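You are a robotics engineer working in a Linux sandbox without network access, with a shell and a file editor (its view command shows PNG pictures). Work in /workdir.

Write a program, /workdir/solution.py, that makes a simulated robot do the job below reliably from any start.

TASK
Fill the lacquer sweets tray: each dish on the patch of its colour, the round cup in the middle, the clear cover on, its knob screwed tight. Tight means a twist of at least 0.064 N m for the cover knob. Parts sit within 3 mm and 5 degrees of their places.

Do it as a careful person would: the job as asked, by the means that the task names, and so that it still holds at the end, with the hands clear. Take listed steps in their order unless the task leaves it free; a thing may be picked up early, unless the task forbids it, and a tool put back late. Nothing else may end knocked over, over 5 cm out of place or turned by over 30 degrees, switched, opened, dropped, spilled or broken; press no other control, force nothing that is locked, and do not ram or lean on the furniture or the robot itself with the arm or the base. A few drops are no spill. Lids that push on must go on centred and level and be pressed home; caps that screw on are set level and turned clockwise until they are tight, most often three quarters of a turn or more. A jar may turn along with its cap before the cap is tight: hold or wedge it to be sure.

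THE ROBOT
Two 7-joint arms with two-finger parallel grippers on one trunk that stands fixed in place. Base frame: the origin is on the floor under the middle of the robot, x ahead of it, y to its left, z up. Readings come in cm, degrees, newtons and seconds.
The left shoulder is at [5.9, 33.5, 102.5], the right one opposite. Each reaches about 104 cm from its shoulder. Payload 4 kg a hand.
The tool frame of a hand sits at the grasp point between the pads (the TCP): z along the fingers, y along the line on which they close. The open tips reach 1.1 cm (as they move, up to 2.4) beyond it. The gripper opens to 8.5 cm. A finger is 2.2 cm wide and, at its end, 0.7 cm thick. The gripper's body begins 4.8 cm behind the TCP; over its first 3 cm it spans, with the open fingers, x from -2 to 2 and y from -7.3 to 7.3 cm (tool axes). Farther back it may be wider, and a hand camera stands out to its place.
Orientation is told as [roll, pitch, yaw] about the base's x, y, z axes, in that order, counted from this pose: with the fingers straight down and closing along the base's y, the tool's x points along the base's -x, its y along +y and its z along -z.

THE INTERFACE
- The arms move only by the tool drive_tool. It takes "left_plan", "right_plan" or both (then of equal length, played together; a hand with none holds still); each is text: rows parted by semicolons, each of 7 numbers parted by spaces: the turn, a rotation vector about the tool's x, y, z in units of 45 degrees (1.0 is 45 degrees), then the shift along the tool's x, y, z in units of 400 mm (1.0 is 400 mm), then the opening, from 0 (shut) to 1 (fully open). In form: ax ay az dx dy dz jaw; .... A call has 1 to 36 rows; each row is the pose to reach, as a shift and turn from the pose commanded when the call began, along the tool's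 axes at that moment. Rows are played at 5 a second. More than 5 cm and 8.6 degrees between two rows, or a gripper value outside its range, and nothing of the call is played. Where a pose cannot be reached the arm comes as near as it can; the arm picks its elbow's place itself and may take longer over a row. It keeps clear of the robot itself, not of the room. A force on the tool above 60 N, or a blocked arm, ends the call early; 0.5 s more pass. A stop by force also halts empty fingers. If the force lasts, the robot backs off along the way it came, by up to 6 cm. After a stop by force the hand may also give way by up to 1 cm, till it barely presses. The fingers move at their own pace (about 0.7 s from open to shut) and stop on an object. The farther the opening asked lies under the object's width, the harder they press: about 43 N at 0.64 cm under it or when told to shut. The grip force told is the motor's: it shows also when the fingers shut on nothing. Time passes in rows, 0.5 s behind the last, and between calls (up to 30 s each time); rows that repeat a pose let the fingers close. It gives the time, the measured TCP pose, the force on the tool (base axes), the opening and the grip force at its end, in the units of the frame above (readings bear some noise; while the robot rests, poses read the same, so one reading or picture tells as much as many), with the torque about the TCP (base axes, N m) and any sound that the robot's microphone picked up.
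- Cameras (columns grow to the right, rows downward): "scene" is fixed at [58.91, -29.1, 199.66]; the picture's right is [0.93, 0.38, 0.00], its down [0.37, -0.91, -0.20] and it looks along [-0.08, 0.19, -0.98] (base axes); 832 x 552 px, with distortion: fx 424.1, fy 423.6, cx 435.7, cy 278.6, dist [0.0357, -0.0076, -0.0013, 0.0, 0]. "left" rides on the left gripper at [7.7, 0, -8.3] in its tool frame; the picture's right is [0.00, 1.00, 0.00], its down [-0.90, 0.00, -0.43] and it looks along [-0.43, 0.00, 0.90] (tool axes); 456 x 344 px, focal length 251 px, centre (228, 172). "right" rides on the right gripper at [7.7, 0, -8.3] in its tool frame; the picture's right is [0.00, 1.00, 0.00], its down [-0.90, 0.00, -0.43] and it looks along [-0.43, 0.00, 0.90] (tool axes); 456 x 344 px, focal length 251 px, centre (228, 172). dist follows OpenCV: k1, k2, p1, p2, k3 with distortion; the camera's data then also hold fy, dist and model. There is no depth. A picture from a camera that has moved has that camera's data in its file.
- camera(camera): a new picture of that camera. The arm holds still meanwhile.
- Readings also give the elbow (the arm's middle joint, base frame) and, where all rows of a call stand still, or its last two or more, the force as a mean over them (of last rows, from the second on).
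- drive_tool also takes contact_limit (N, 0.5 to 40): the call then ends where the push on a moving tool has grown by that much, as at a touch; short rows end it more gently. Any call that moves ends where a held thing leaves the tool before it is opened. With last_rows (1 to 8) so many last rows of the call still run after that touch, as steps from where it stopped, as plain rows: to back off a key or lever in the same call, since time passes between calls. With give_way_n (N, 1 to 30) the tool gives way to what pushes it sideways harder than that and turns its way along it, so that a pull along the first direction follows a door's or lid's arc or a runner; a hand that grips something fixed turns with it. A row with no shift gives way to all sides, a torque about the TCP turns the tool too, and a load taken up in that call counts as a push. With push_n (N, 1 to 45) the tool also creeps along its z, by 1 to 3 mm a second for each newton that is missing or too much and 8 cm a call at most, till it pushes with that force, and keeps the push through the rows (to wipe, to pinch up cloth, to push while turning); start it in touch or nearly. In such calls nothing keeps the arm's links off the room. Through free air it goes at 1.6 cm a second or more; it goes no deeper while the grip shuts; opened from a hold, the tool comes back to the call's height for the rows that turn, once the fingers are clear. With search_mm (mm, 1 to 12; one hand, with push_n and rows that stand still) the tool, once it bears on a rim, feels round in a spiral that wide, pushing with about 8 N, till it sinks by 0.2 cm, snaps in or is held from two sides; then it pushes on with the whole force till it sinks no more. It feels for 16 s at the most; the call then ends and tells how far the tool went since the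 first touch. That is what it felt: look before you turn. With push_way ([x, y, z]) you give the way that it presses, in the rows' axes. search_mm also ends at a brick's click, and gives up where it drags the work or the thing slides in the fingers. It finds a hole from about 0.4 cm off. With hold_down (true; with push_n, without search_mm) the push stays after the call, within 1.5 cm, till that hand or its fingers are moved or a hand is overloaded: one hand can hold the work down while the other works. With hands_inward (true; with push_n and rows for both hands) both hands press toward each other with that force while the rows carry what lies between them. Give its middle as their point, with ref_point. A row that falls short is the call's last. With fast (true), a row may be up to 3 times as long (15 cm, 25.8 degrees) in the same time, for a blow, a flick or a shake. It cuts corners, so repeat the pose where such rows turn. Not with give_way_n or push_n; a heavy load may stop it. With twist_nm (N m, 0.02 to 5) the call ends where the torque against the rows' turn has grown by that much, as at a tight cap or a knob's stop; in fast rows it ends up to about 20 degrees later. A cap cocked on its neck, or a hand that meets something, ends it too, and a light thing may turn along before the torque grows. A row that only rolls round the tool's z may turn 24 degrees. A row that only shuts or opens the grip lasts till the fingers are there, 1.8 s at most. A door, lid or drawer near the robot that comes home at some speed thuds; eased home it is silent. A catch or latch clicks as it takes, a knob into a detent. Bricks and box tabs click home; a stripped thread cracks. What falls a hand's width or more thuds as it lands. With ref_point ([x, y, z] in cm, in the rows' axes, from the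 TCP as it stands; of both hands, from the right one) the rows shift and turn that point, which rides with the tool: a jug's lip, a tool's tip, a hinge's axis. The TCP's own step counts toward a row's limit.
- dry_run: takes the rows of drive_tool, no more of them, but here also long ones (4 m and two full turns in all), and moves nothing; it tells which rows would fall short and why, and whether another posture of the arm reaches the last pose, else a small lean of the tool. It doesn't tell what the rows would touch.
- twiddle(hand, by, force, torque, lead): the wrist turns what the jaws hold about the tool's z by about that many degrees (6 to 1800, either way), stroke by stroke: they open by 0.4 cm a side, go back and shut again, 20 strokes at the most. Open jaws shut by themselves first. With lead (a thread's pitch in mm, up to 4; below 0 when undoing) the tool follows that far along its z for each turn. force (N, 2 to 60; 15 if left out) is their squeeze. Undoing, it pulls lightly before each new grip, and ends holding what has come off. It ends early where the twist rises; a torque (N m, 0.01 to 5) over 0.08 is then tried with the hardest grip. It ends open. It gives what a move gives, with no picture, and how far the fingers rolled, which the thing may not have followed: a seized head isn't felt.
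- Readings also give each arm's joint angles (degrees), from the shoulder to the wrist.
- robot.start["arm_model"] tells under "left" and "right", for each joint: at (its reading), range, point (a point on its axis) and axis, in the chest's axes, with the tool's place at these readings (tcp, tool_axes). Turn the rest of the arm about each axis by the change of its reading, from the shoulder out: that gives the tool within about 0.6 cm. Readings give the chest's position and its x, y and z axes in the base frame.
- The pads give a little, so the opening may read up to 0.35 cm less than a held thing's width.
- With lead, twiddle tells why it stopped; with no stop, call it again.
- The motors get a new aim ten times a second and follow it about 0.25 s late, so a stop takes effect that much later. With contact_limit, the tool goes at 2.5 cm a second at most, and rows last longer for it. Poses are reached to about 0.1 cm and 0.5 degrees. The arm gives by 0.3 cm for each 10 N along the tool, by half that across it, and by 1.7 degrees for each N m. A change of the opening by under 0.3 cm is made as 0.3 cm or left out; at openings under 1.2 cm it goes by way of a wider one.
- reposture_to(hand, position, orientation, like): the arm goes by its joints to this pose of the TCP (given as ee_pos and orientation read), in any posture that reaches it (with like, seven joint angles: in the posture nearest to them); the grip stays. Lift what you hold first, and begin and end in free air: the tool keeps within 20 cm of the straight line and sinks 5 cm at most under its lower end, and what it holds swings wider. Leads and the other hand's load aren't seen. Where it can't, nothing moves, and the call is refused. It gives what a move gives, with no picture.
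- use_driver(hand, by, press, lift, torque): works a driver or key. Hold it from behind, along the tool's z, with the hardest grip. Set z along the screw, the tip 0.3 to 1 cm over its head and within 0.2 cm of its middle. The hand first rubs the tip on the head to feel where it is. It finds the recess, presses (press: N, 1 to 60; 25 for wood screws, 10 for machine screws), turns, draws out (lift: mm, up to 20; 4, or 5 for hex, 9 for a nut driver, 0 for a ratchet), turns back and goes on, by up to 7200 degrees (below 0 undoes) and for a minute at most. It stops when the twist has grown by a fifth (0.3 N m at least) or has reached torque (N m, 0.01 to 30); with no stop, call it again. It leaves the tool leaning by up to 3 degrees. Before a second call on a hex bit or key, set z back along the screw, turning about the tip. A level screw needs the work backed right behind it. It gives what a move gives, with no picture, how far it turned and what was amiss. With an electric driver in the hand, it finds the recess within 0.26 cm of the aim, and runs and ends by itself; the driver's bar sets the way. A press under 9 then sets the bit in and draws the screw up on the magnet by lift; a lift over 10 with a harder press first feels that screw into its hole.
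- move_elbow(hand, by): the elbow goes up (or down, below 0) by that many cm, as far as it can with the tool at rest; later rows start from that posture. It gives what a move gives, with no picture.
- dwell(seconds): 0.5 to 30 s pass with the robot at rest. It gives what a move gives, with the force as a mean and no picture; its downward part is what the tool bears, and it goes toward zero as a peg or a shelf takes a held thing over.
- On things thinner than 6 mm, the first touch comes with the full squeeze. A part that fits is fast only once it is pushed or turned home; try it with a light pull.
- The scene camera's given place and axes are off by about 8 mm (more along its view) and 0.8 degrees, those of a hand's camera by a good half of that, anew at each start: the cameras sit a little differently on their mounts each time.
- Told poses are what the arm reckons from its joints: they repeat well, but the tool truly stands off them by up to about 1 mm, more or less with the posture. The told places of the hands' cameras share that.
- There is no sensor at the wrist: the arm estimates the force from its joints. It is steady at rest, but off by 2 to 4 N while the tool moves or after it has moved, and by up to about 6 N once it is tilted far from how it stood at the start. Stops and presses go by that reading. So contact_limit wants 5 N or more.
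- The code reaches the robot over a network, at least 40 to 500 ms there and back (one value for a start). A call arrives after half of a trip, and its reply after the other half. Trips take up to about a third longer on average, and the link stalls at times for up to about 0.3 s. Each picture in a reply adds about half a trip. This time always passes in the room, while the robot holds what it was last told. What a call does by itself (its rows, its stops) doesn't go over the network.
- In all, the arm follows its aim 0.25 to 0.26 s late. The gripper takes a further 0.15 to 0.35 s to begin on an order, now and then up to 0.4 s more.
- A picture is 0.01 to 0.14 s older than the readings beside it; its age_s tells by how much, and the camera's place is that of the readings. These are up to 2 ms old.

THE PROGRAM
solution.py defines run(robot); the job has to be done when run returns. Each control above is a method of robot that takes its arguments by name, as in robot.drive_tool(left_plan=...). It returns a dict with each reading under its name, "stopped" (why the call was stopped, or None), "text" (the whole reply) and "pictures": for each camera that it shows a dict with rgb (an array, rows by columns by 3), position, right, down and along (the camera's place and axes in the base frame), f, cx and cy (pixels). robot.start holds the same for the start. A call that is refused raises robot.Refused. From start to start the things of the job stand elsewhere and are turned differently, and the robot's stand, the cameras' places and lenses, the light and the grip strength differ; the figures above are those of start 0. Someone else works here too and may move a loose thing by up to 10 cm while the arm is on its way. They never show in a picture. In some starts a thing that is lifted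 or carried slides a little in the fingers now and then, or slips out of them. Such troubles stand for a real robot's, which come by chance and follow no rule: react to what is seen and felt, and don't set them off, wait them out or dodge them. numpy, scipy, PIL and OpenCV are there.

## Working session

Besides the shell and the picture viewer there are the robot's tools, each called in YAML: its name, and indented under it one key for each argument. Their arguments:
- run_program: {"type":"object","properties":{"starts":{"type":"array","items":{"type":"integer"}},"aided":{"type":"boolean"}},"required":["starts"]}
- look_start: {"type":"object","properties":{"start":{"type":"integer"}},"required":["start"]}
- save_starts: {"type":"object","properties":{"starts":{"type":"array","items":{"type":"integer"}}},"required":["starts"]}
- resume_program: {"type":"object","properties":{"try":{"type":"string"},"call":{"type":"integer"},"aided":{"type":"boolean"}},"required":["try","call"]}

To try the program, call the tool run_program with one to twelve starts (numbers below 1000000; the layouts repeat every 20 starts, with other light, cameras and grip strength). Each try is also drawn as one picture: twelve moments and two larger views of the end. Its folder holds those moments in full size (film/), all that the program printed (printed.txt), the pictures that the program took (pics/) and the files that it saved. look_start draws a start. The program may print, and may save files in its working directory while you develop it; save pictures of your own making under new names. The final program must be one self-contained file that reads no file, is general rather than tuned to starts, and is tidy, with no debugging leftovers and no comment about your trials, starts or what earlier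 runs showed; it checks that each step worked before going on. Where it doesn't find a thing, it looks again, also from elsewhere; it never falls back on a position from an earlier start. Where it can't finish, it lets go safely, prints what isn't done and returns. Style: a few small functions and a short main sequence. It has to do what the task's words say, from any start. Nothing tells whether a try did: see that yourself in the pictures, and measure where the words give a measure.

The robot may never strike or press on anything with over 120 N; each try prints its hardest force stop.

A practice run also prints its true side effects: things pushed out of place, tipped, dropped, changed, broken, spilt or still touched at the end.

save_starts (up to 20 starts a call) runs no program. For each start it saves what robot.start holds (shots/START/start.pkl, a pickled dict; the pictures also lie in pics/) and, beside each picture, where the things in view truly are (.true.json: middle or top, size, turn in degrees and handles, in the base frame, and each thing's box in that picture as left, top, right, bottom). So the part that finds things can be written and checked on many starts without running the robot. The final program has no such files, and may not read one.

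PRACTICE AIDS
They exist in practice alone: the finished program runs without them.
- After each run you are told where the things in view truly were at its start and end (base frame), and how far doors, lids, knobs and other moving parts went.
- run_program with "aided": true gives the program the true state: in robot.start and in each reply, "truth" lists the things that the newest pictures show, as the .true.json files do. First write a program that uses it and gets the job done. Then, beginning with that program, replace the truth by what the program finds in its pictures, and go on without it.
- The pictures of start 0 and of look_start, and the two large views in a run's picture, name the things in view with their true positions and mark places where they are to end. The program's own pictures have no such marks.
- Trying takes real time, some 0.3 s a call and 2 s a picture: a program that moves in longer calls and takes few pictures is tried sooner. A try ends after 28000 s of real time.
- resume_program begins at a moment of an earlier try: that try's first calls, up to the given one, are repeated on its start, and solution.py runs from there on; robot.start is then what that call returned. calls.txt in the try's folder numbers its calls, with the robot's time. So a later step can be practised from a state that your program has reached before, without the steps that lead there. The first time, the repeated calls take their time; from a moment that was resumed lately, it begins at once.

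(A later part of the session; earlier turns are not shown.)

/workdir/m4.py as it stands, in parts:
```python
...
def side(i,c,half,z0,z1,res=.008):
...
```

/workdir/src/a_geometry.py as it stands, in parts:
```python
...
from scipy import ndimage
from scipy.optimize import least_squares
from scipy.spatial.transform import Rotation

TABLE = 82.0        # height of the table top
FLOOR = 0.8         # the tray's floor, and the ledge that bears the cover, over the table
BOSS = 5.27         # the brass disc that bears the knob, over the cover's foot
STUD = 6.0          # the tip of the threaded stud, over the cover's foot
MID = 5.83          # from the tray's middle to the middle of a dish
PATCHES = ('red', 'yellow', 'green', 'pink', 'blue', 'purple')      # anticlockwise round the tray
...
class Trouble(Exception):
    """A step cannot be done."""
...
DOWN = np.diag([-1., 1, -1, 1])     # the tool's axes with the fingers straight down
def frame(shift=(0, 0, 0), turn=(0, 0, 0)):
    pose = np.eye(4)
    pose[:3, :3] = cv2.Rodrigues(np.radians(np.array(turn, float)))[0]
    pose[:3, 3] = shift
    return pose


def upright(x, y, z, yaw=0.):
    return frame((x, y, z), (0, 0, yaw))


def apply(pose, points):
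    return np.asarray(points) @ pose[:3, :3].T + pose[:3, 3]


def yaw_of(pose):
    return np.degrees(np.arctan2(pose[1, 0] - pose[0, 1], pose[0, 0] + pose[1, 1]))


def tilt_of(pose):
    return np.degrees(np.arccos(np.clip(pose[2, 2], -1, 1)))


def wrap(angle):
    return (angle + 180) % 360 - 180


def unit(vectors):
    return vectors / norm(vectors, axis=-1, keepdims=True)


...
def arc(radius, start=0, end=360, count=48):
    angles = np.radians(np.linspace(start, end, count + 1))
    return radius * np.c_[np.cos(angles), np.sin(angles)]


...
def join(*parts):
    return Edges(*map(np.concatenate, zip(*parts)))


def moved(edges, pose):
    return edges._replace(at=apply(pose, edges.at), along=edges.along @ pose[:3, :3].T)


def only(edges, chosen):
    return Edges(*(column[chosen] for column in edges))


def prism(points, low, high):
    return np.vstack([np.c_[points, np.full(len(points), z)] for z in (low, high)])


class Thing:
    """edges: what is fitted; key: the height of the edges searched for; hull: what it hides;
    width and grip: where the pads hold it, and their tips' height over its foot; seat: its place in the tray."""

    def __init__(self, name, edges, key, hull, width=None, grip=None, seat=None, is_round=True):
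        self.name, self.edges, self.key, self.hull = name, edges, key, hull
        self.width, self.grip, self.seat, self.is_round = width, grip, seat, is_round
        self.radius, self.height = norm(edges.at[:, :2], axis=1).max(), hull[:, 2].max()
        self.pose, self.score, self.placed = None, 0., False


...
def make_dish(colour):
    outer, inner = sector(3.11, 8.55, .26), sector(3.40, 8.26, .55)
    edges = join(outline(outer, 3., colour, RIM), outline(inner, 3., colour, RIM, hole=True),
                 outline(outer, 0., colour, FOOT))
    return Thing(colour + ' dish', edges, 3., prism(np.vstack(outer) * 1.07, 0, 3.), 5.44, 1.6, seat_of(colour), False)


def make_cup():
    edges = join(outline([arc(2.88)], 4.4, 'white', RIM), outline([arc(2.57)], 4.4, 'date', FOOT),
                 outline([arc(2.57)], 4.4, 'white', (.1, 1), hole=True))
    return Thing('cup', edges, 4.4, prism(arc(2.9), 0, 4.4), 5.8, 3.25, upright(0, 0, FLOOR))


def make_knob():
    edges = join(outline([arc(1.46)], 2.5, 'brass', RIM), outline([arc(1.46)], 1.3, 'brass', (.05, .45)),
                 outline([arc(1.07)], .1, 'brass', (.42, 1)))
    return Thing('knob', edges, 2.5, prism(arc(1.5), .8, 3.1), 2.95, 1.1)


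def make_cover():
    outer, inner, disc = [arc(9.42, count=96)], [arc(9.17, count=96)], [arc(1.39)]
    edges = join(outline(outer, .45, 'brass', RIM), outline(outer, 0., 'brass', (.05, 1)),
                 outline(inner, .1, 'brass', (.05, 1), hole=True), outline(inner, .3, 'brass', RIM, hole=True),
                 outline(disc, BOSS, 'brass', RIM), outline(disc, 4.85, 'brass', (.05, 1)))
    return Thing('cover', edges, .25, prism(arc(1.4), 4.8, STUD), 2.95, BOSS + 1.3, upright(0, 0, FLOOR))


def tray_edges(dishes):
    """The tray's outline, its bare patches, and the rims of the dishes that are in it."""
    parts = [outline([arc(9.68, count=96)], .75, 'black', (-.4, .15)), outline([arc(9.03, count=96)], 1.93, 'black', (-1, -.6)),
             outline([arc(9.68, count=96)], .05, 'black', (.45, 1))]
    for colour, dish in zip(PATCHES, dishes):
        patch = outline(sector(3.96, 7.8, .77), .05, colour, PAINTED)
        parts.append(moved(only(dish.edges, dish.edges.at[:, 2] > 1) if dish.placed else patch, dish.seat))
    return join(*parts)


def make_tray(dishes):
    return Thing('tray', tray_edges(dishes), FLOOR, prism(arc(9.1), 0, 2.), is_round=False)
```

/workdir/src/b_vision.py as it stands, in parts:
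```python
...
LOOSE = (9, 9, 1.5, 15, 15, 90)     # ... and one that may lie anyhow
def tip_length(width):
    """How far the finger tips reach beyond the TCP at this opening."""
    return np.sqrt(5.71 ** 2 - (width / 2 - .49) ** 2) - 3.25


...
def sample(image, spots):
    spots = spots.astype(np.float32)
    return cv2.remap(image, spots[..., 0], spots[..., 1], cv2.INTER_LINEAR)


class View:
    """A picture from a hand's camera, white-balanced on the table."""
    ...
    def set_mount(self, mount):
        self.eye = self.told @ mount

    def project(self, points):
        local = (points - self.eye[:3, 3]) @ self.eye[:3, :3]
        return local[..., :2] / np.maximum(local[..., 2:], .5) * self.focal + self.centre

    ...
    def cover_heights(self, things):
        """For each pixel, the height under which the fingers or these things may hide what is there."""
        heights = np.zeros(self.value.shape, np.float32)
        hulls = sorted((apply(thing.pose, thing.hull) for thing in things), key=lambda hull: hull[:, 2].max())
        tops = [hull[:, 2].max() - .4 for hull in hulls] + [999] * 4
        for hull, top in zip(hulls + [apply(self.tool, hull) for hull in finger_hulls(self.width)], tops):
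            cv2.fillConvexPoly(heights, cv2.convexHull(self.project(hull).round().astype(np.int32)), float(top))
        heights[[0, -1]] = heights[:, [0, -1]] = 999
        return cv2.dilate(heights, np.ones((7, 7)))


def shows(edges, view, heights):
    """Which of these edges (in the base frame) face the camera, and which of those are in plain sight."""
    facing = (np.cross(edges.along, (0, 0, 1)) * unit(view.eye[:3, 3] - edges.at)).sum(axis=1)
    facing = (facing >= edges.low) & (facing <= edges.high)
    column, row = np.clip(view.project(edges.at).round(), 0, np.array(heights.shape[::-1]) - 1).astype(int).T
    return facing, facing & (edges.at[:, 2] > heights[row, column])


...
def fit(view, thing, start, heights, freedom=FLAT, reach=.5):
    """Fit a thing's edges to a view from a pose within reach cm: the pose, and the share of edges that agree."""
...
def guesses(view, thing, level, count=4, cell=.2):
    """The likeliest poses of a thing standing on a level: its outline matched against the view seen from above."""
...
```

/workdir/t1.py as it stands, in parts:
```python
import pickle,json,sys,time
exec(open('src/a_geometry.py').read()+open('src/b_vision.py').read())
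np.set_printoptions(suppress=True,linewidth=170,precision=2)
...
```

View /workdir/v/s.png

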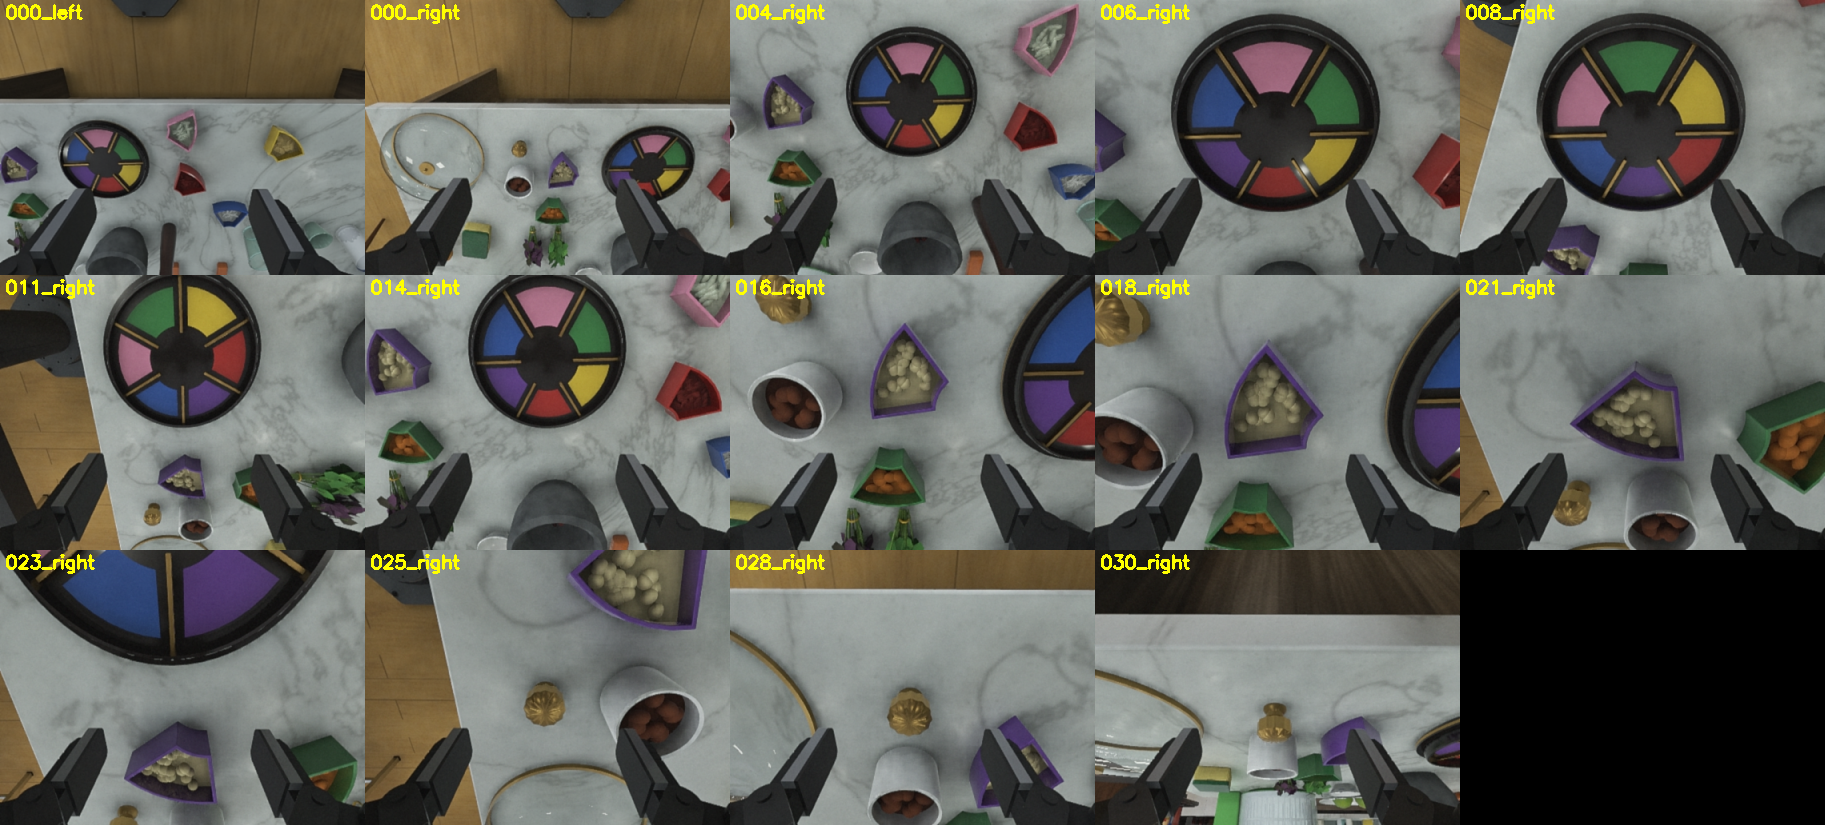

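```bash
cd /workdir; cat > t2.py <<'E'
import json,pickle,numpy as np
np.set_printoptions(suppress=True,linewidth=200,precision=1)
names=[c+' sweets dish' for c in ('red','yellow','pink','blue','green','purple')]+['round sweets cup','cover knob','clear tray cover','lacquer sweets tray']
print([n[:7] for n in names])
for s in range(20):
    T={t['name']:t for c in ('scene','left','right') for t in json.load(open(f'shots/{s}/pics/000_{c}.true.json'))['things']}
    d=lambda n,sg: np.hypot(T[n]['centre'][0]-5.9,T[n]['centre'][1]-33.5*sg) if n in T else np.nan
    row=[f'{d(n,1):3.0f}/{d(n,-1):3.0f}' for n in names]
    pe=[f'{np.hypot(*(np.array(T[n]["centre"][:2])-T["pestle"]["centre"][:2])):.0f}' if n in T and 'pestle' in T else '-' for n in names]
    print(s,' '.join(row),'| pestle',' '.join(pe))
print(sorted({t['name'] for s in range(20) for c in ('scene','left','right') for t in json.load(open(f'shots/{s}/pics/000_{c}.true.json'))['things']}))
st=pickle.load(open('shots/0/start.pkl','rb')); print(st.keys()); print(st['arm_model']['right']); print(st['pictures']['right'].keys())
E
python t2.py; cat runs/005_start5/printed.txt | tail -40 | cut -c1-250
```

```text
['red swe', 'yellow ', 'pink sw', 'blue sw', 'green s', 'purple ', 'round s', 'cover k', 'clear t', 'lacquer']
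0  63/ 82  51/ 94  51/ 73  62/ 91  77/ 65  64/ 48  80/ 55  71/ 53  93/ 52  63/ 67 | pestle 12 39 23 21 30 41 44 38 63 20
1  43/ 73  35/ 81  33/ 66  55/ 85  62/ 51  57/ 40  71/ 48  63/ 34  80/ 39  48/ 57 | pestle 16 30 26 12 32 40 42 48 60 22
2  55/ 74  37/ 74  44/ 66  51/ 84  73/ 51  66/ 36  82/ 51  71/ 44  90/ 43  58/ 54 | pestle 13 33 22 26 33 43 42 38 61 22
3  47/ 70  44/ 87  35/ 62  48/ 80  69/ 50  59/ 42  64/ 29  72/ 41  86/ 41  52/ 56 | pestle 13 30 25 18 33 35 49 44 60 19
4  62/ 88  50/ 92  50/ 80  63/ 98  73/ 70  62/ 56  76/ 65  71/ 56  86/ 52  59/ 72 | pestle 11 30 23 19 30 38 39 44 63 21
5  58/ 77  48/ 86  47/ 68  66/ 92  82/ 65  73/ 56  80/ 55  75/ 48  91/ 50  61/ 63 | pestle 16 34 28 16 35 37 44 48 62 24
6  61/ 90  46/ 88  47/ 79  59/ 98  73/ 70  60/ 54  77/ 62  69/ 60  84/ 53  61/ 74 | pestle 14 31 26 25 30 40 42 38 61 19
7  56/ 81  46/ 83  46/ 72  57/ 92  78/ 66  68/ 52  81/ 61  78/ 52  93/ 56  58/ 63 | pestle 19 34 28 29 29 38 39 46 58 25
8  50/ 73  33/ 83  35/ 62  47/ 85  68/ 52  62/ 39  75/ 47  68/ 36  86/ 41  49/ 52 | pestle 11 38 26 26 31 39 42 46 60 23
9  50/ 71  30/ 71  35/ 60  41/ 77  69/ 47  70/ 35  77/ 45  63/ 29  91/ 43  55/ 53 | pestle 13 34 27 27 32 45 41 45 60 19
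10  47/ 80  36/ 89  35/ 74  48/ 92  60/ 58  47/ 43  63/ 47  56/ 35  76/ 40  44/ 61 | pestle 12 34 23 24 29 38 41 48 59 22
11  55/ 72  42/ 77  45/ 62  64/ 84  74/ 54  66/ 42  86/ 57  80/ 49  96/ 51  62/ 61 | pestle 16 33 27 12 33 40 42 44 62 19
12  45/ 71  44/ 88  33/ 63  37/ 76  63/ 43  56/ 34  74/ 45  64/ 30  85/ 40  50/ 54 | pestle 15 32 27 26 36 41 42 48 60 21
13  63/ 86  48/ 92  53/ 77  63/ 99  75/ 62  65/ 51  79/ 52  72/ 46  92/ 53  61/ 64 | pestle 15 39 22 30 32 38 46 47 61 23
14  39/ 74  29/ 76  29/ 64  40/ 88  60/ 49  53/ 41  67/ 41  61/ 36  81/ 40  47/ 57 | pestle 21 33 30 33 32 38 45 46 60 22
15  57/ 77  57/ 96  47/ 70  64/ 91  78/ 66  71/ 45  69/ 56  78/ 53  89/ 49  61/ 65 | pestle - - - - - - - - - -
16  53/ 76  37/ 76  40/ 66  50/ 91  65/ 48  60/ 39  76/ 55  71/ 44  86/ 46  53/ 56 | pestle 12 31 25 31 35 41 36 42 56 23
17  47/ 78  33/ 82  33/ 70  47/ 86  62/ 39  63/ 52  71/ 48  53/ 43  82/ 40  44/ 55 | pestle 13 34 26 21 43 32 42 36 61 25
18  60/ 81  46/ 85  48/ 76  60/ 99  78/ 64  70/ 52  75/ 49  65/ 46  93/ 55  63/ 65 | pestle 15 35 27 34 32 38 46 43 60 22
19  57/ 86  44/ 85  43/ 77  57/103  64/ 60  57/ 50  71/ 56  62/ 43  82/ 49  51/ 66 | pestle 12 28 25 32 33 40 42 49 59 24
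['blue sweets dish', 'citrus press ram', 'clear tray cover', 'cover knob', 'green sweets dish', 'juice glass', 'lacquer sweets tray', 'lime', 'mint bunch', 'perilla bunch', 'pestle', 'pink sweets dish', 'purple sweets dish', 'red sweets dish', 'round sweets cup', 'sponge', 'stone mortar', 'tea cup', 'yellow sweets dish']
dict_keys(['stopped', 'text', 't', 'left_ee_pos', 'left_orientation', 'left_ft_force', 'left_wrist_torque', 'left_width', 'left_grasp_force', 'left_joint angles', 'left_elbow', 'right_ee_pos', 'right_orientation', 'right_ft_force', 'right_wrist_torque', 'right_width', 'right_grasp_force', 'right_joint angles', 'right_elbow', 'chest position', 'chest axes', 'pictures', 'arm_model'])
{'at': [-18.2, 14.64, -51.55, 80.22, 11.44, 90.53, 147.68], 'range': [[-175.0, 175.0], [-126.0, 126.0], [-175.0, 175.0], [2.0, 145.0], [-175.0, 175.0], [-117.0, 117.0], [-175.0, 175.0]], 'point': [[6.0, -33.0, -12.84], [5.83, -33.51, 0.0], [10.69, -35.78, 20.35], [15.4, -36.91, 40.84], [32.68, -25.24, 41.16], [41.62, -19.57, 41.26], [41.62, -19.55, 24.52]], 'axis': [[0.0, 0.0, 1.0], [0.3124, 0.95, 0.0], [-0.2401, 0.079, -0.9675], [-0.5255, 0.8274, 0.198], [-0.8451, -0.5345, -0.0095], [-0.5345, 0.8452, -0.0004], [-0.0004, 0.0002, 1.0]], 'slides': [False, False, False, False, False, False, False], 'tcp': [41.63, -19.56, 10.31], 'tool_axes': [[-1.0, 0.0002, -0.0004], [0.0002, 1.0, -0.0002], [0.0004, -0.0002, -1.0]]}
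dict_keys(['position', 'right', 'down', 'along', 'f', 'cx', 'cy', 'age_s', 'rgb'])
right go [ 52.9  -25.47  92.  ] [0, 0, 0] -> [52.91, -25.42, 91.99] [0.0, 0.1, 0.0] [-22.8, 40.8, -54.6, 90.4, 35.2, 67.5, 140.9] F [-0.5, -0.6, 1.8] w 4.72 None [] t 2.4
right go [ 52.9  -25.47  92.  ] [0, 0, -108] -> [52.93, -25.45, 92.0] [0.0, -0.1, -108.0] [-7.8, 32.2, -26.3, 90.9, 15.8, 60.7, 49.3] F [1.5, -0.7, -0.8] w 4.72 None [] t 6.3
right go [ 52.9  -25.47  85.5 ] [0, 0, -108] -> [52.88, -25.48, 85.46] [-0.1, -0.1, -107.9] [-6.4, 37.2, -24.0, 95.9, 18.6, 50.9, 47.0] F [1.3, -2.3, 1.7] w 4.72 None [] t 8.7
right go [ 52.9  -25.47  85.5 ] [0, 0, -108] -> [52.87, -25.53, 85.61] [0.4, 0.1, -107.9] [-6.6, 36.8, -24.1, 96.5, 18.7, 50.3, 46.9] F [1.2, -1.9, 0.8] w 4.72 None [] t 9.8
right go [ 52.9  -25.47  85.5 ] [0, 0, -108] -> [52.94, -25.39, 85.45] [-0.4, 0.3, -107.9] [-6.8, 37.5, -24.3, 95.7, 18.2, 51.1, 47.4] F [0.9, -1.9, 1.2] w 2.88 None [] t 11.7
   >> t: 11.7 | ee_pos: [52.94, -25.39, 85.45] | orientation: [-0.4, 0.3, -107.9] | ft_force: [0.9, -1.9, 1.2] | mean force: [1.06, -1.99, 1.18] | wrist_torque: [0.31, 0.1, -0.01] | width: 2.88 | grasp_force: 43.3
right go [ 52.9  -25.47  93.5 ] [0, 0, -108] -> [52.83, -25.48, 93.57] [0.1, -0.1, -108.4] [-7.9, 30.9, -26.3, 89.8, 14.9, 62.8, 49.6] F [0.9, -0.5, -1.0] w 2.88 None [] t 13.7
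right go [ 55.5  -42.88  93.5 ] [0, 0, 0] -> [55.61, -42.91, 93.46] [-0.1, -0.1, -0.2] [-40.5, 42.7, -53.5, 82.8, 35.1, 71.9, 163.4] F [0.4, -0.4, -0.4] w 2.88 None [] t 17.9
right go [ 55.5  -42.88  92.  ] [0, 0, 0] -> [55.44, -42.83, 92.0] [-0.1, -0.2, 0.3] [-40.5, 43.5, -53.0, 84.6, 35.9, 69.8, 162.9] F [1.0, -0.9, -0.5] w 2.88 None [] t 19.6
right go [ 55.5  -42.88  90.  ] [0, 0, 0] -> [55.49, -42.85, 91.27] [-0.3, 0.1, 0.3] [-40.1, 44.0, -52.5, 84.8, 36.4, 69.2, 162.6] F [1.2, -0.2, 0.7] w 2.88 stopped in row 11 (right hand): the force on the tool changed by as much as was asked; the co
   >> t: 22.8 | ee_pos: [55.49, -42.85, 91.27] | orientation: [-0.3, 0.1, 0.3] | ft_force: [1.2, -0.2, 0.7] | wrist_torque: [-0.05, 0.24, -0.01] | width: 2.88 | grasp_force: 43.9 | stopped in row 11 (right hand): the force on the tool changed by as m
   >> t: 25.8 | ee_pos: [55.5, -42.85, 91.27] | orientation: [-0.3, 0.1, 0.3] | ft_force: [-0.7, -0.9, 6.9] | mean force: [-0.72, -0.38, 7.31] | wrist_torque: [-0.03, 0.15, -0.03] | width: 2.88 | grasp_force: 43.9
   >> t: 28.0 | ee_pos: [55.52, -42.83, 91.25] | orientation: [-0.1, 0.1, -39.8] | ft_force: [-1.3, -2.2, 8.0] | wrist_torque: [0.09, 0.17, 0.0] | width: 2.88 | grasp_force: 44.1
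   >> t: 29.8 | ee_pos: [55.54, -42.81, 91.24] | orientation: [-0.1, 0.0, -79.8] | ft_force: [-2.2, -2.6, 10.3] | wrist_torque: [0.41, 0.15, 0.1] | width: 2.88 | grasp_force: 43.7
   >> t: 31.5 | ee_pos: [55.56, -42.82, 91.25] | orientation: [0.0, 0.0, -119.6] | ft_force: [-0.4, -1.3, 6.2] | wrist_torque: [0.22, 0.0, 0.08] | width: 2.88 | grasp_force: 43.8
   >> t: 33.2 | ee_pos: [55.58, -42.84, 91.24] | orientation: [0.0, 0.1, -159.8] | ft_force: [0.1, -1.9, 8.5] | wrist_torque: [0.28, 0.16, 0.07] | width: 2.88 | grasp_force: 43.6
   >> t: 35.0 | ee_pos: [55.58, -42.87, 91.23] | orientation: [-0.1, 0.1, 160.2] | ft_force: [1.4, 0.5, 8.7] | wrist_torque: [-0.1, 0.46, 0.05] | width: 2.88 | grasp_force: 44.0
   >> t: 36.8 | ee_pos: [55.58, -42.91, 91.21] | orientation: [-0.1, 0.1, 120.5] | ft_force: [-2.8, -1.2, 5.9] | wrist_torque: [0.2, 0.01, 0.06] | width: 2.88 | grasp_force: 44.1
   >> t: 38.5 | ee_pos: [55.55, -42.92, 91.19] | orientation: [-0.1, 0.0, 80.2] | ft_force: [-2.8, -1.4, 8.0] | wrist_torque: [0.26, 0.04, 0.07] | width: 2.88 | grasp_force: 44.0
   >> t: 40.2 | ee_pos: [55.53, -42.91, 91.18] | orientation: [-0.1, -0.2, 40.1] | ft_force: [-3.0, -0.7, 6.2] | wrist_torque: [0.18, -0.06, 0.16] | width: 2.88 | grasp_force: 43.6
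   >> t: 100.3 | ee_pos: [55.43, -42.9, 91.06] | orientation: [0.4, -1.0, 40.0] | ft_force: [0.6, -0.5, 0.9] | mean force: [0.46, -0.48, 0.92] | wrist_torque: [0.07, 0.16, -0.01] | width: 4.25 | grasp_force: 0.1 | fingers rolled: 720.0 | strokes: 5
   >> t: 161.3 | ee_pos: [55.5, -42.88, 91.5] | orientation: [-0.3, -0.9, 39.8] | ft_force: [-0.5, -1.0, 0.7] | mean force: [-0.43, -0.75, 1.17] | wrist_torque: [0.12, -0.11, 0.12] | width: 4.28 | grasp_force: 0.0 | fingers rolled: 720.0 | strokes: 5
   >> t: 225.5 | ee_pos: [55.51, -42.89, 91.69] | orientation: [0.1, -0.6, -35.5] | ft_force: [-0.8, -0.2, 0.1] | mean force: [-0.67, -0.27, -0.09] | wrist_torque: [0.05, -0.06, 0.0] | width: 4.28 | grasp_force: 0.1 | fingers rolled: 611.0 | strokes:
```

```bash
cd /workdir; python - <<'E'
s=open('src/a_geometry.py').read()
s=s.replace("from scipy.optimize import least_squares\n","from scipy.optimize import least_squares\nfrom scipy.spatial import cKDTree\n")
s=s.replace("MID = 5.83          # from the tray's middle to the middle of a dish","MID = 5.73          # from the tray's middle to the middle of a dish")
s=s.replace('''def yaw_of(pose):''','''def raised(pose, height):
    return upright(0, 0, height) @ pose


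def turn_of(pose):
    return Rotation.from_matrix(pose[:3, :3]).as_rotvec(degrees=True)


def yaw_of(pose):''')
s=s.replace('''def wrap(angle):''','''def apart(pose, other):
    """The level distance between two poses."""
    return norm(pose[:2, 3] - other[:2, 3])


def wrap(angle):''')
s=s.replace('''for z in (low, high)])''','''for z in np.linspace(low, high, int(high - low) + 2)])''')
s=s.replace('''    """edges: what is fitted; key: the height of the edges searched for; hull: what it hides;
    width and grip: where the pads hold it, and their tips' height over its foot; seat: its place in the tray."""

    def __init__(self, name, edges, key, hull, width=None, grip=None, seat=None, is_round=True):
        self.name, self.edges, self.key, self.hull = name, edges, key, hull
        self.width, self.grip, self.seat, self.is_round = width, grip, seat, is_round
        self.radius, self.height = norm(edges.at[:, :2], axis=1).max(), hull[:, 2].max()
        self.pose, self.score, self.placed = None, 0., False
''','''    """edges: what is fitted; key: the height of the edges searched for; body: points on its surface;
    width and grip: where the pads hold it, and their tips' height over its foot;
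    seat: its place in the tray; rest: its pose in the tray, while it sits on its seat."""

    def __init__(self, name, edges, key, body, width=None, grip=None, seat=None, is_round=True):
        self.name, self.edges, self.key, self.body, self.opaque = name, edges, key, body, body
        self.width, self.grip, self.seat, self.is_round = width, grip, seat, is_round
        self.radius = norm(body[:, :2], axis=1).max()
        self.pose, self.rest = None, None
''')
s=s.replace("prism(np.vstack(outer) * 1.07, 0, 3.), 5.44, 1.6,","prism(np.vstack(outer)[::2] * 1.04, 0, 3.), 5.64, 1.6,")
s=s.replace("prism(arc(2.9), 0, 4.4)","prism(arc(2.9, count=24), 0, 4.4)").replace("prism(arc(1.5), .8, 3.1)","prism(arc(1.5, count=12), 0, 3.)")
s=s.replace('''    return Thing('cover', edges, .25, prism(arc(1.4), 4.8, STUD), 2.95, BOSS + 1.3, upright(0, 0, FLOOR))
''','''    boss = prism(arc(1.4, count=12), 4.8, STUD)
    body = np.vstack([prism(arc(9.4), 0, 3.8), prism(arc(7, count=24), 4.7, 4.7), prism(arc(4, count=16), 5, 5), boss])
    cover = Thing('cover', edges, .25, body, 2.95, BOSS + 1.3, upright(0, 0, FLOOR))
    cover.opaque = boss[boss[:, 2] < BOSS + .2]
    return cover
''')
s=s.replace("parts.append(moved(only(dish.edges, dish.edges.at[:, 2] > 1) if dish.placed else patch, dish.seat))",
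"parts.append(moved(patch, dish.seat) if dish.rest is None else moved(only(dish.edges, dish.edges.at[:, 2] > 1), dish.rest))")
s=s.replace("prism(arc(9.1), 0, 2.), is_round=False)","prism(arc(9.3), 0, 2.), is_round=False)")
open('src/a_geometry.py','w').write(s)
s=open('src/b_vision.py').read()
s=s.replace("apply(thing.pose, thing.hull)","apply(thing.pose, thing.opaque)")
open('src/b_vision.py','w').write(s)
E
cat > src/c_hand.py <<'E'


# ---------------------------------------------------------------- the hands

SLACK = 1.0         # how much wider than a thing the fingers open


def between(start, goal, turn=None, step=2.5):
    """Poses a row apart from start to goal, turning about the vertical by turn, or else the short way."""
    turn = wrap(yaw_of(goal) - yaw_of(start)) if turn is None else turn
    lean, shift = turn_of(goal @ upright(0, 0, 0, -turn) @ inv(start)), goal[:3, 3] - start[:3, 3]
    count = 1 + int(max(norm(shift) / step, (abs(turn) + norm(lean)) / 8))
    axes = frame(turn=turn_of(start))
    return [frame(start[:3, 3] + share * shift, share * lean) @ axes @ upright(0, 0, 0, share * turn)
            for share in np.arange(1, count + 1) / count]


def hand_points(width):
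    """Points on the underside of a hand: fingers, body and camera."""
    fingers = [(x, side * (width / 2 + y), z - tip_length(width))
               for x in (-1, 1) for side in (-1, 1) for y, z in ((.4, 0), (1., 1.2), (1.4, 3))]
    body = [(x, y, 4.8) for x in (-2, 2) for y in np.linspace(-7.3, 7.3, 7)]
    camera = [(x, y, 6.5) for x in (-10, -7.5, -5, 4) for y in np.linspace(-4.5, 4.5, 5)]
    return np.array(fingers + body + camera)


class Hand:
    """One arm. Its pose has z up, y along the jaws and the camera toward -x."""

    def __init__(self, robot, side):
        self.robot, self.side, self.sign = robot, side, 1 if side == 'left' else -1
        self.shoulder = frame(np.add(robot.start['chest position'], robot.start['arm_model'][side]['point'][1]))
        self.mount, self.opening, self.load, self.hold = np.eye(4), 8.5, None, None
        self.read(robot.start)

    def read(self, reply):
        axes = Rotation.from_euler('xyz', reply[self.side + '_orientation'], degrees=True)
        self.pose = frame(reply[self.side + '_ee_pos'], axes.as_rotvec(degrees=True))
        self.width, self.squeeze, self.stopped = reply[self.side + '_width'], reply[self.side + '_grasp_force'], reply['stopped']
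        roughly = 170 - reply[self.side + '_joint angles'][6]
        self.wound = roughly + wrap(self.winding(self.pose) - roughly)

    def bearing(self, pose):
        x, y = pose[:2, 3] - self.shoulder[:2, 3]
        return np.degrees(np.arctan2(y, x))

    def winding(self, pose):
        """How far the wrist is wound at a pose; its joint allows -10 to 350 degrees."""
        return (self.sign * (yaw_of(pose) - self.bearing(pose)) + 10) % 360 - 10

    def station(self, x, y, z, wound):
        """The nearest level pose in reach, with the wrist wound so far."""
        way = np.array([x, y]) - self.shoulder[:2, 3]
        spot = upright(*(self.shoulder[:2, 3] + unit(way) * min(norm(way), np.interp(z, (92, 104, 112), (70.4, 64, 57)))), z)
        return spot @ upright(0, 0, 0, self.bearing(spot) + self.sign * wound)

    def play(self, rows, **guards):
        """Play rows of (turn, shift) in the hand's axes, and notice if the load is gone."""
        plan = ';'.join(' '.join(f'{value:.5f}' for value in (*(DOWN[:3, :3] @ turn / 45), *(DOWN[:3, :3] @ shift / 40), self.opening / 8.5))
                        for turn, shift in rows)
        self.read(self.robot.drive_tool(**{self.side + '_plan': plan}, **guards))
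        if self.load:
            self.load.pose = self.pose @ self.hold
            if self.squeeze < 6:
                lost, self.load = self.load, None
                raise Trouble(f'the {lost.name} slipped out of the fingers')

    def follow(self, path, **guards):
        path = [self.pose] + path
        for first in range(0, len(path) - 1, 20):
            steps = [inv(path[first]) @ pose for pose in path[first + 1:first + 21]]
            self.play([(turn_of(step), step[:3, 3]) for step in steps], **guards)
            if self.stopped:
                break

    def move(self, goal, step=2., **guards):
        self.follow(between(self.pose, goal, step=step), **guards)

    def settle(self, goal):
        """Correct the pose until the load, or the tool, is within half a millimetre of its goal."""
        point = self.hold if self.load else np.eye(4)
        for _ in range(5):
            if apart(self.pose @ point, goal @ point) < .05 and norm(turn_of(inv(goal) @ self.pose)) < .6:
                break
            self.move(goal)

    def roll(self, angle, pace=24., rise=0., wait=0, **guards):
        """Turn clockwise about the fingers' axis; gives how far it went."""
        before, shares = self.wound, np.linspace(0, 1, int(np.ceil(abs(angle) / pace)) + 1)[1:]
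        self.play([((0, 0, -angle * share), (0, 0, rise * share)) for share in np.r_[np.zeros(wait), shares]], **guards)
        return self.sign * (before - self.wound)

    def set_jaws(self, opening):
        self.opening = opening
        self.play([((0, 0, 0), (0, 0, 0))])

    def grip(self, thing):
        self.set_jaws(thing.width - .9)
        if self.squeeze < 10 or abs(self.width - thing.width) > .45:
            self.set_jaws(thing.width + SLACK)
            raise Trouble(f'the fingers missed the {thing.name}')
        self.load, self.hold = thing, inv(self.pose) @ thing.pose

    def release(self):
        thing, self.load = self.load, None
        self.set_jaws(thing.width + SLACK)
E
cat > src/d_table.py <<'E'


# ---------------------------------------------------------------- the table

SURE = .55          # the share of a thing's edges that must agree with a close view


class Table:
    """The hands, the things of the job, and the space that anything else on the table may fill."""

    def __init__(self, robot):
        self.robot, self.hands = robot, [Hand(robot, 'left'), Hand(robot, 'right')]
        self.dishes = [make_dish(colour) for colour in PATCHES]
        self.tray, self.cup, self.cover, self.knob = make_tray(self.dishes), make_cup(), make_cover(), make_knob()
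        self.things = [self.tray, *self.dishes, self.cup, self.cover, self.knob]
        self.cells = np.moveaxis(np.mgrid[10:100, -80:80, TABLE:TABLE + 22], 0, -1)
        self.solid, self.mapped = np.ones(self.cells.shape[:3], bool), False

    def others(self, *left_out):
        return [thing for thing in self.things if thing.pose is not None and thing not in left_out]

    def carve(self, view):
        """Whatever lies between the camera and bare table is empty."""
        bare = (view.value > .62) & (view.chroma < .13) & (view.cover_heights(self.others()) == 0)
        spots = view.project(self.cells).reshape(len(self.cells), -1, 2)
        self.solid &= sample(cv2.erode(bare.astype(np.float32), np.ones((3, 3))), spots).reshape(self.solid.shape) < .9

    def top(self):
        """Which cells lie on the table top, and which of them are or were under a thing of the job."""
        labels = ndimage.label(~self.solid[..., 0])[0]
        bare = np.argwhere(labels == np.bincount(labels[labels > 0]).argmax())
        inside = cv2.fillConvexPoly(np.zeros(labels.shape, np.uint8), cv2.convexHull(bare[:, ::-1].astype(np.int32)), 1)
        return inside > 0

    def obstacles(self, *left_out):
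        """A search tree over everything that stands on the table."""
        clouds = [apply(thing.pose, thing.body) for thing in self.others(*left_out)]
        if self.mapped:
            clouds.append(self.cells[np.logical_and.accumulate(self.solid, axis=2) & self.top()[..., None]])
        return cKDTree(np.vstack(clouds + [np.zeros((1, 3))]))

    def clear_under(self, thing):
        """A thing of the job explains the cells that it stands on."""
        cloud = cKDTree(apply(thing.pose, np.vstack([thing.body * share for share in (0, .3, .6, 1)]))[:, :2])
        self.solid[cloud.query(self.cells[:, :, 0, :2])[0] < 1.5] = False

    def look(self, hand):
        picture = self.robot.camera(camera=hand.side)['pictures'][hand.side]
        view = View(picture, hand.width, hand.mount)
        if self.mapped:
            self.carve(view)
        return view

    def level_at(self, thing, pose):
        in_tray = thing is not self.tray and self.tray.pose is not None and apart(pose, self.tray.pose) < 8
        return TABLE + FLOOR * in_tray

    def hiding(self, view, thing):
        """What may hide this thing in a view. The tray hides nothing that stands in it."""
        own = [dish for dish in self.dishes if thing is self.tray and dish.rest is not None]
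        return view.cover_heights(self.others(thing, self.tray, *own))

    def refit(self, view, thing, start, heights):
        """The best pose near start: standing on the level there or, if that fits far better, lying anyhow."""
        standing = upright(*start[:2, 3], self.level_at(thing, start), yaw_of(start))
        pose, score = fit(view, thing, standing, heights, reach=.8)
        if score < .8 and thing not in (self.tray, self.knob):
            loose, loose_score = fit(view, thing, start, heights, LOOSE, .8)
            if loose_score > max(score + .2, SURE) and loose[2, 3] > TABLE - .3:
                return loose, loose_score
        return pose, score

    def search(self, view, thing):
        heights = self.hiding(view, thing)
        results = [] if thing.pose is None else [self.refit(view, thing, thing.pose, heights)]
        if not results or results[0][1] < SURE:
            results += [self.refit(view, thing, guess, heights) for guess in guesses(view, thing, TABLE)]
        return max(results, key=lambda result: result[1], default=(None, 0.))

    def spot(self, view, thing, enough=SURE):
        """Take a thing's pose from a view, if it shows there."""
        pose, score = self.search(view, thing)
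        if score >= enough:
            self.put(thing, pose)
        return score >= enough

    def put(self, thing, pose):
        thing.pose = pose
        if thing is self.tray:
            for part in self.things:
                if part.rest is not None:
                    part.pose = pose @ part.rest
E
cat > src/e_travel.py <<'E'


# ---------------------------------------------------------------- getting about

def routes(hand, goal, height):
    """Level ways to a goal, no lower than height, that differ in where the wrist is turned."""
    wound = hand.wound + wrap(hand.winding(goal) - hand.wound)
    wound = wound if -18 < wound < 358 else hand.winding(goal)
    start, end = (np.r_[pose[:2, 3], max(pose[2, 3], height)] for pose in (hand.pose, goal))
    for via in (end, start, (start + end) / 2, (start + end) / 2 - (8, 0, 0), (start + end) / 2 - (16, 0, 0)):
        stops = [(*start, hand.wound), (*via, hand.wound), (*via, wound), (*end, wound)]
        poses = [hand.station(*stop) for stop in stops]
        turns = np.diff([hand.bearing(pose) + hand.sign * stop[3] for pose, stop in zip(poses, stops)])
        yield poses[:1] + [pose for leg in zip(poses, poses[1:], turns) for pose in between(*leg)]


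def travel(table, hand, goal):
    """Go to a pose in free air by the lowest way that keeps clear of everything."""
    other = table.hands[hand.side == 'left']
    if apart(hand.pose, goal) > 3 and apart(goal, parking(hand)) > 3:
        park(table, other)
    points = hand_points(hand.width)
    if hand.load:
        points = np.vstack([points, apply(hand.hold, hand.load.body[hand.load.body[:, 2] < .1])])
    obstacles = table.obstacles(hand.load)
    room = lambda path: obstacles.query([apply(pose, points) for pose in path], distance_upper_bound=1.3)[0].min()
    heights = TABLE - points[:, 2].min() + np.r_[4:8:.5, 8:19:2]
    paths = (path for height in heights for path in routes(hand, goal, height))
    path = next((path for path in paths if room(path) > 1.2), None) or next(routes(hand, goal, heights[-1]))
    if path[0][2, 3] > hand.pose[2, 3] + .2:
        hand.move(path[0])
    hand.follow(path[1:])
    if hand.stopped or apart(hand.pose, path[-1]) > 1.5:
        raise Trouble(f'the {hand.side} hand did not get through')
    if norm(hand.pose[:3, 3] - goal[:3, 3]) > .3:
        hand.move(goal, contact_limit=10)


def parking(hand):
    return hand.station(40, 44 * hand.sign, 108, 15)


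def park(table, hand):
    if norm(hand.pose[:3, 3] - parking(hand)[:3, 3]) > 3:
        travel(table, hand, parking(hand))


def nearest_hand(table, *poses):
    return min(table.hands, key=lambda hand: max(apart(hand.shoulder, pose) for pose in poses))


def reaches(hand, pose):
    return apart(hand.shoulder, pose) < 70.4


def sweep(table, stops=((45, 22, 20), (52, 25, 100), (58, 25, 180), (52, 45, 150), (40, 44, 15), (32, 8, 20))):
    """Views of the table from many sides."""
    for hand in table.hands:
        for x, y, wound in stops:
            travel(table, hand, hand.station(x, y * hand.sign, 106, wound))
            yield table.look(hand)


def find(table, thing):
    """Look for a thing where it was last, then from above that place, then all over the table."""
    if thing.pose is not None:
        hand = nearest_hand(table, thing.pose)
        for height, turn in ((96, 0), (104, 0), (100, 120), (100, 240)):
            travel(table, hand, hand.station(*thing.pose[:2, 3], height, (np.clip(hand.wound, 0, 340) + turn) % 350))
            if table.spot(table.look(hand), thing, SURE - .05):
                return
    if not any(table.spot(view, thing, SURE - .1) for view in sweep(table)):
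        raise Trouble(f'the {thing.name} was not found')


def calibrate(table, hand):
    """Find how the hand's camera truly sits, from views of the tray all round; gives the views, or None."""
    tray, views, sights = table.tray, [], []
    hand.mount = np.eye(4)
    for height, wound in ((101, 10), (94, 10), (94, 100), (94, 190), (101, 190)):
        travel(table, hand, hand.station(*tray.pose[:2, 3], height, wound))
        views.append(view := table.look(hand))
        if table.spot(view, tray, .25):
            heights = table.hiding(view, tray)
            pose, score = fit(view, tray, tray.pose, heights, LOOSE)
            points = tray.edges.at[shows(moved(tray.edges, pose), view, heights)[1]]
            sights += [(view, points, view.project(apply(pose, points)))] * int(score > SURE)

    def misses(guess):
        for view in views:
            view.set_mount(frame(guess[:3], guess[3:6]))
        pose = tray.pose @ upright(*guess[6:8], 0, guess[8])
        return np.concatenate([(view.project(apply(pose, points)) - spots).ravel() for view, points, spots in sights] + [guess[:6]])

    result = least_squares(misses, np.zeros(9))
    if len(sights) < 4 or np.std(misses(result.x)) > .6:
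        return None
    hand.mount = frame(result.x[:3], result.x[3:6])
    table.put(tray, tray.pose @ upright(*result.x[6:8], 0, result.x[8]))
    return views


def survey(table):
    """Calibrate both cameras, find the things of the job, and map what else stands on the table."""
    first = [View(table.robot.start['pictures'][hand.side], hand.width, hand.mount) for hand in table.hands]
    if not any(table.spot(view, table.tray, .4) for view in first):
        find(table, table.tray)
    views, round_tray = [], []
    for hand, view in zip(table.hands, first):
        for _ in range(3):
            if seen := calibrate(table, hand):
                break
            find(table, table.tray)
        else:
            raise Trouble(f'the {hand.side} camera could not be calibrated')
        view.set_mount(hand.mount)
        travel(table, hand, hand.station(54, 24 * hand.sign, 104, 130))
        views += [view, table.look(hand)]
        park(table, hand)
        views.append(table.look(hand))
        round_tray += seen
    for thing in table.things[1:]:
        pose, score = max((table.search(view, thing) for view in views), key=lambda result: result[1])
        thing.pose = pose if score > .4 else None
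    for view in views + round_tray:
        table.carve(view)
    for thing in table.others():
        table.clear_under(thing)
    table.mapped = True
E
cat > src/z_debug.py <<'E'


# ======== development only ========
import pickle, time
np.set_printoptions(suppress=True, linewidth=200, precision=2)
_LOG = {'looks': [], 'n': 0}
def _p(p): return 'None' if p is None else f'({p[0,3]:.2f},{p[1,3]:.2f},{p[2,3]:.2f} y{yaw_of(p):.1f} t{tilt_of(p):.1f})'
_play = Hand.play
def _dplay(self, rows, **g):
    try: _play(self, rows, **g)
    finally:
        _LOG['n'] += 1
        r = _LOG['last']
        extra = [l for l in r['text'].split('\n') if not any(l.startswith(k) for k in ('t:', 'left_', 'right_', 'chest', 'left mean', 'right mean', 'stopped'))]
        print(f"  {_LOG['n']} t{r['t']} {self.side[0]} n{len(rows)} {_p(self.pose)} w{self.wound:.0f} j7 {r[self.side+'_joint angles'][6]} jaw {self.width} {self.squeeze} F{r[self.side+'_ft_force']} Tz {r[self.side+'_wrist_torque'][2]} {g or ''} {(self.stopped or '')[:150]} {extra or ''}")
Hand.play = _dplay
_look = Table.look
def _dlook(self, hand):
    v = _look(self, hand); _LOG['n'] += 1
    _LOG['looks'].append(dict(n=_LOG['n'], side=hand.side, pic=_LOG['last']['pictures'][hand.side], width=hand.width, mount=hand.mount, hand=hand.pose, load=hand.load and hand.load.name, hold=hand.hold,
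                              poses={t.name: t.pose for t in self.things}, rests={t.name: t.rest for t in self.things}, truth=_LOG['last'].get('truth')))
    print(f"  {_LOG['n']} LOOK {hand.side}")
    return v
Table.look = _dlook
_search = Table.search
def _dsearch(self, view, thing):
    r = _search(self, view, thing); print(f'     search {thing.name} {_p(r[0])} {r[1]:.2f}'); return r
Table.search = _dsearch
def _trace(name):
    f = globals()[name]
    def g(*a, **k):
        print('>', name, *[getattr(x, 'name', getattr(x, 'side', '')) for x in a[1:]])
        r = f(*a, **k)
        if name == 'calibrate': print('   mount', a[1].mount[:3, 3], turn_of(a[1].mount), 'tray', _p(a[0].tray.pose), bool(r))
        elif isinstance(r, (bool, float, np.bool_, np.floating)): print('   <', name, r)
        return r
    globals()[name] = g
for _n in ('calibrate', 'find', 'pick', 'set_down', 'bring', 'seated', 'start_knob', 'tighten', 'set_aside', 'engage', 'let_go'):
    if _n in globals(): _trace(_n)
if 'look_in_hand' in globals():
    _lih = look_in_hand
    def look_in_hand(table, hand, *a):
        b = hand.hold
        try: return _lih(table, hand, *a)
        finally: print('     hold', _p(b), '->', _p(hand.hold), turn_of(inv(b) @ hand.hold))
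class _Robot:
    def __init__(s, r): s.r, s.start, s.Refused = r, r.start, r.Refused
    def __getattr__(s, k):
        def f(**a):
            _LOG['last'] = getattr(s.r, k)(**a); return _LOG['last']
        return f
_init = Table.__init__
def _dinit(self, robot): _init(self, robot); _LOG['table'] = self
Table.__init__ = _dinit
_run = run
def run(robot):
    t0 = time.process_time()
    try: _run(_Robot(robot))
    finally:
        t = _LOG['table']
        pickle.dump(dict(looks=_LOG['looks'], start=robot.start, solid=t.solid, poses={x.name: x.pose for x in t.things}, mounts=[h.mount for h in t.hands]), open('log.pkl', 'wb'))
        print('cpu', time.process_time() - t0, 'calls', _LOG['n'], 'looks', len(_LOG['looks']))
        for x in t.things: print(x.name, _p(x.pose))
E
cat > src/f_job.py <<'E'


def run(robot):
    table = Table(robot)
    survey(table)
E
cat > build.sh <<'E'
#!/bin/bash
cd /workdir; cat src/[a-y]_*.py > clean.py
if [ "$1" = clean ]; then cp clean.py solution.py; else cat clean.py src/z_debug.py > solution.py; fi
python -c "exec(open('solution.py').read())" && wc -l clean.py
E
chmod +x build.sh; ./build.sh
```

```text
666 clean.py
```

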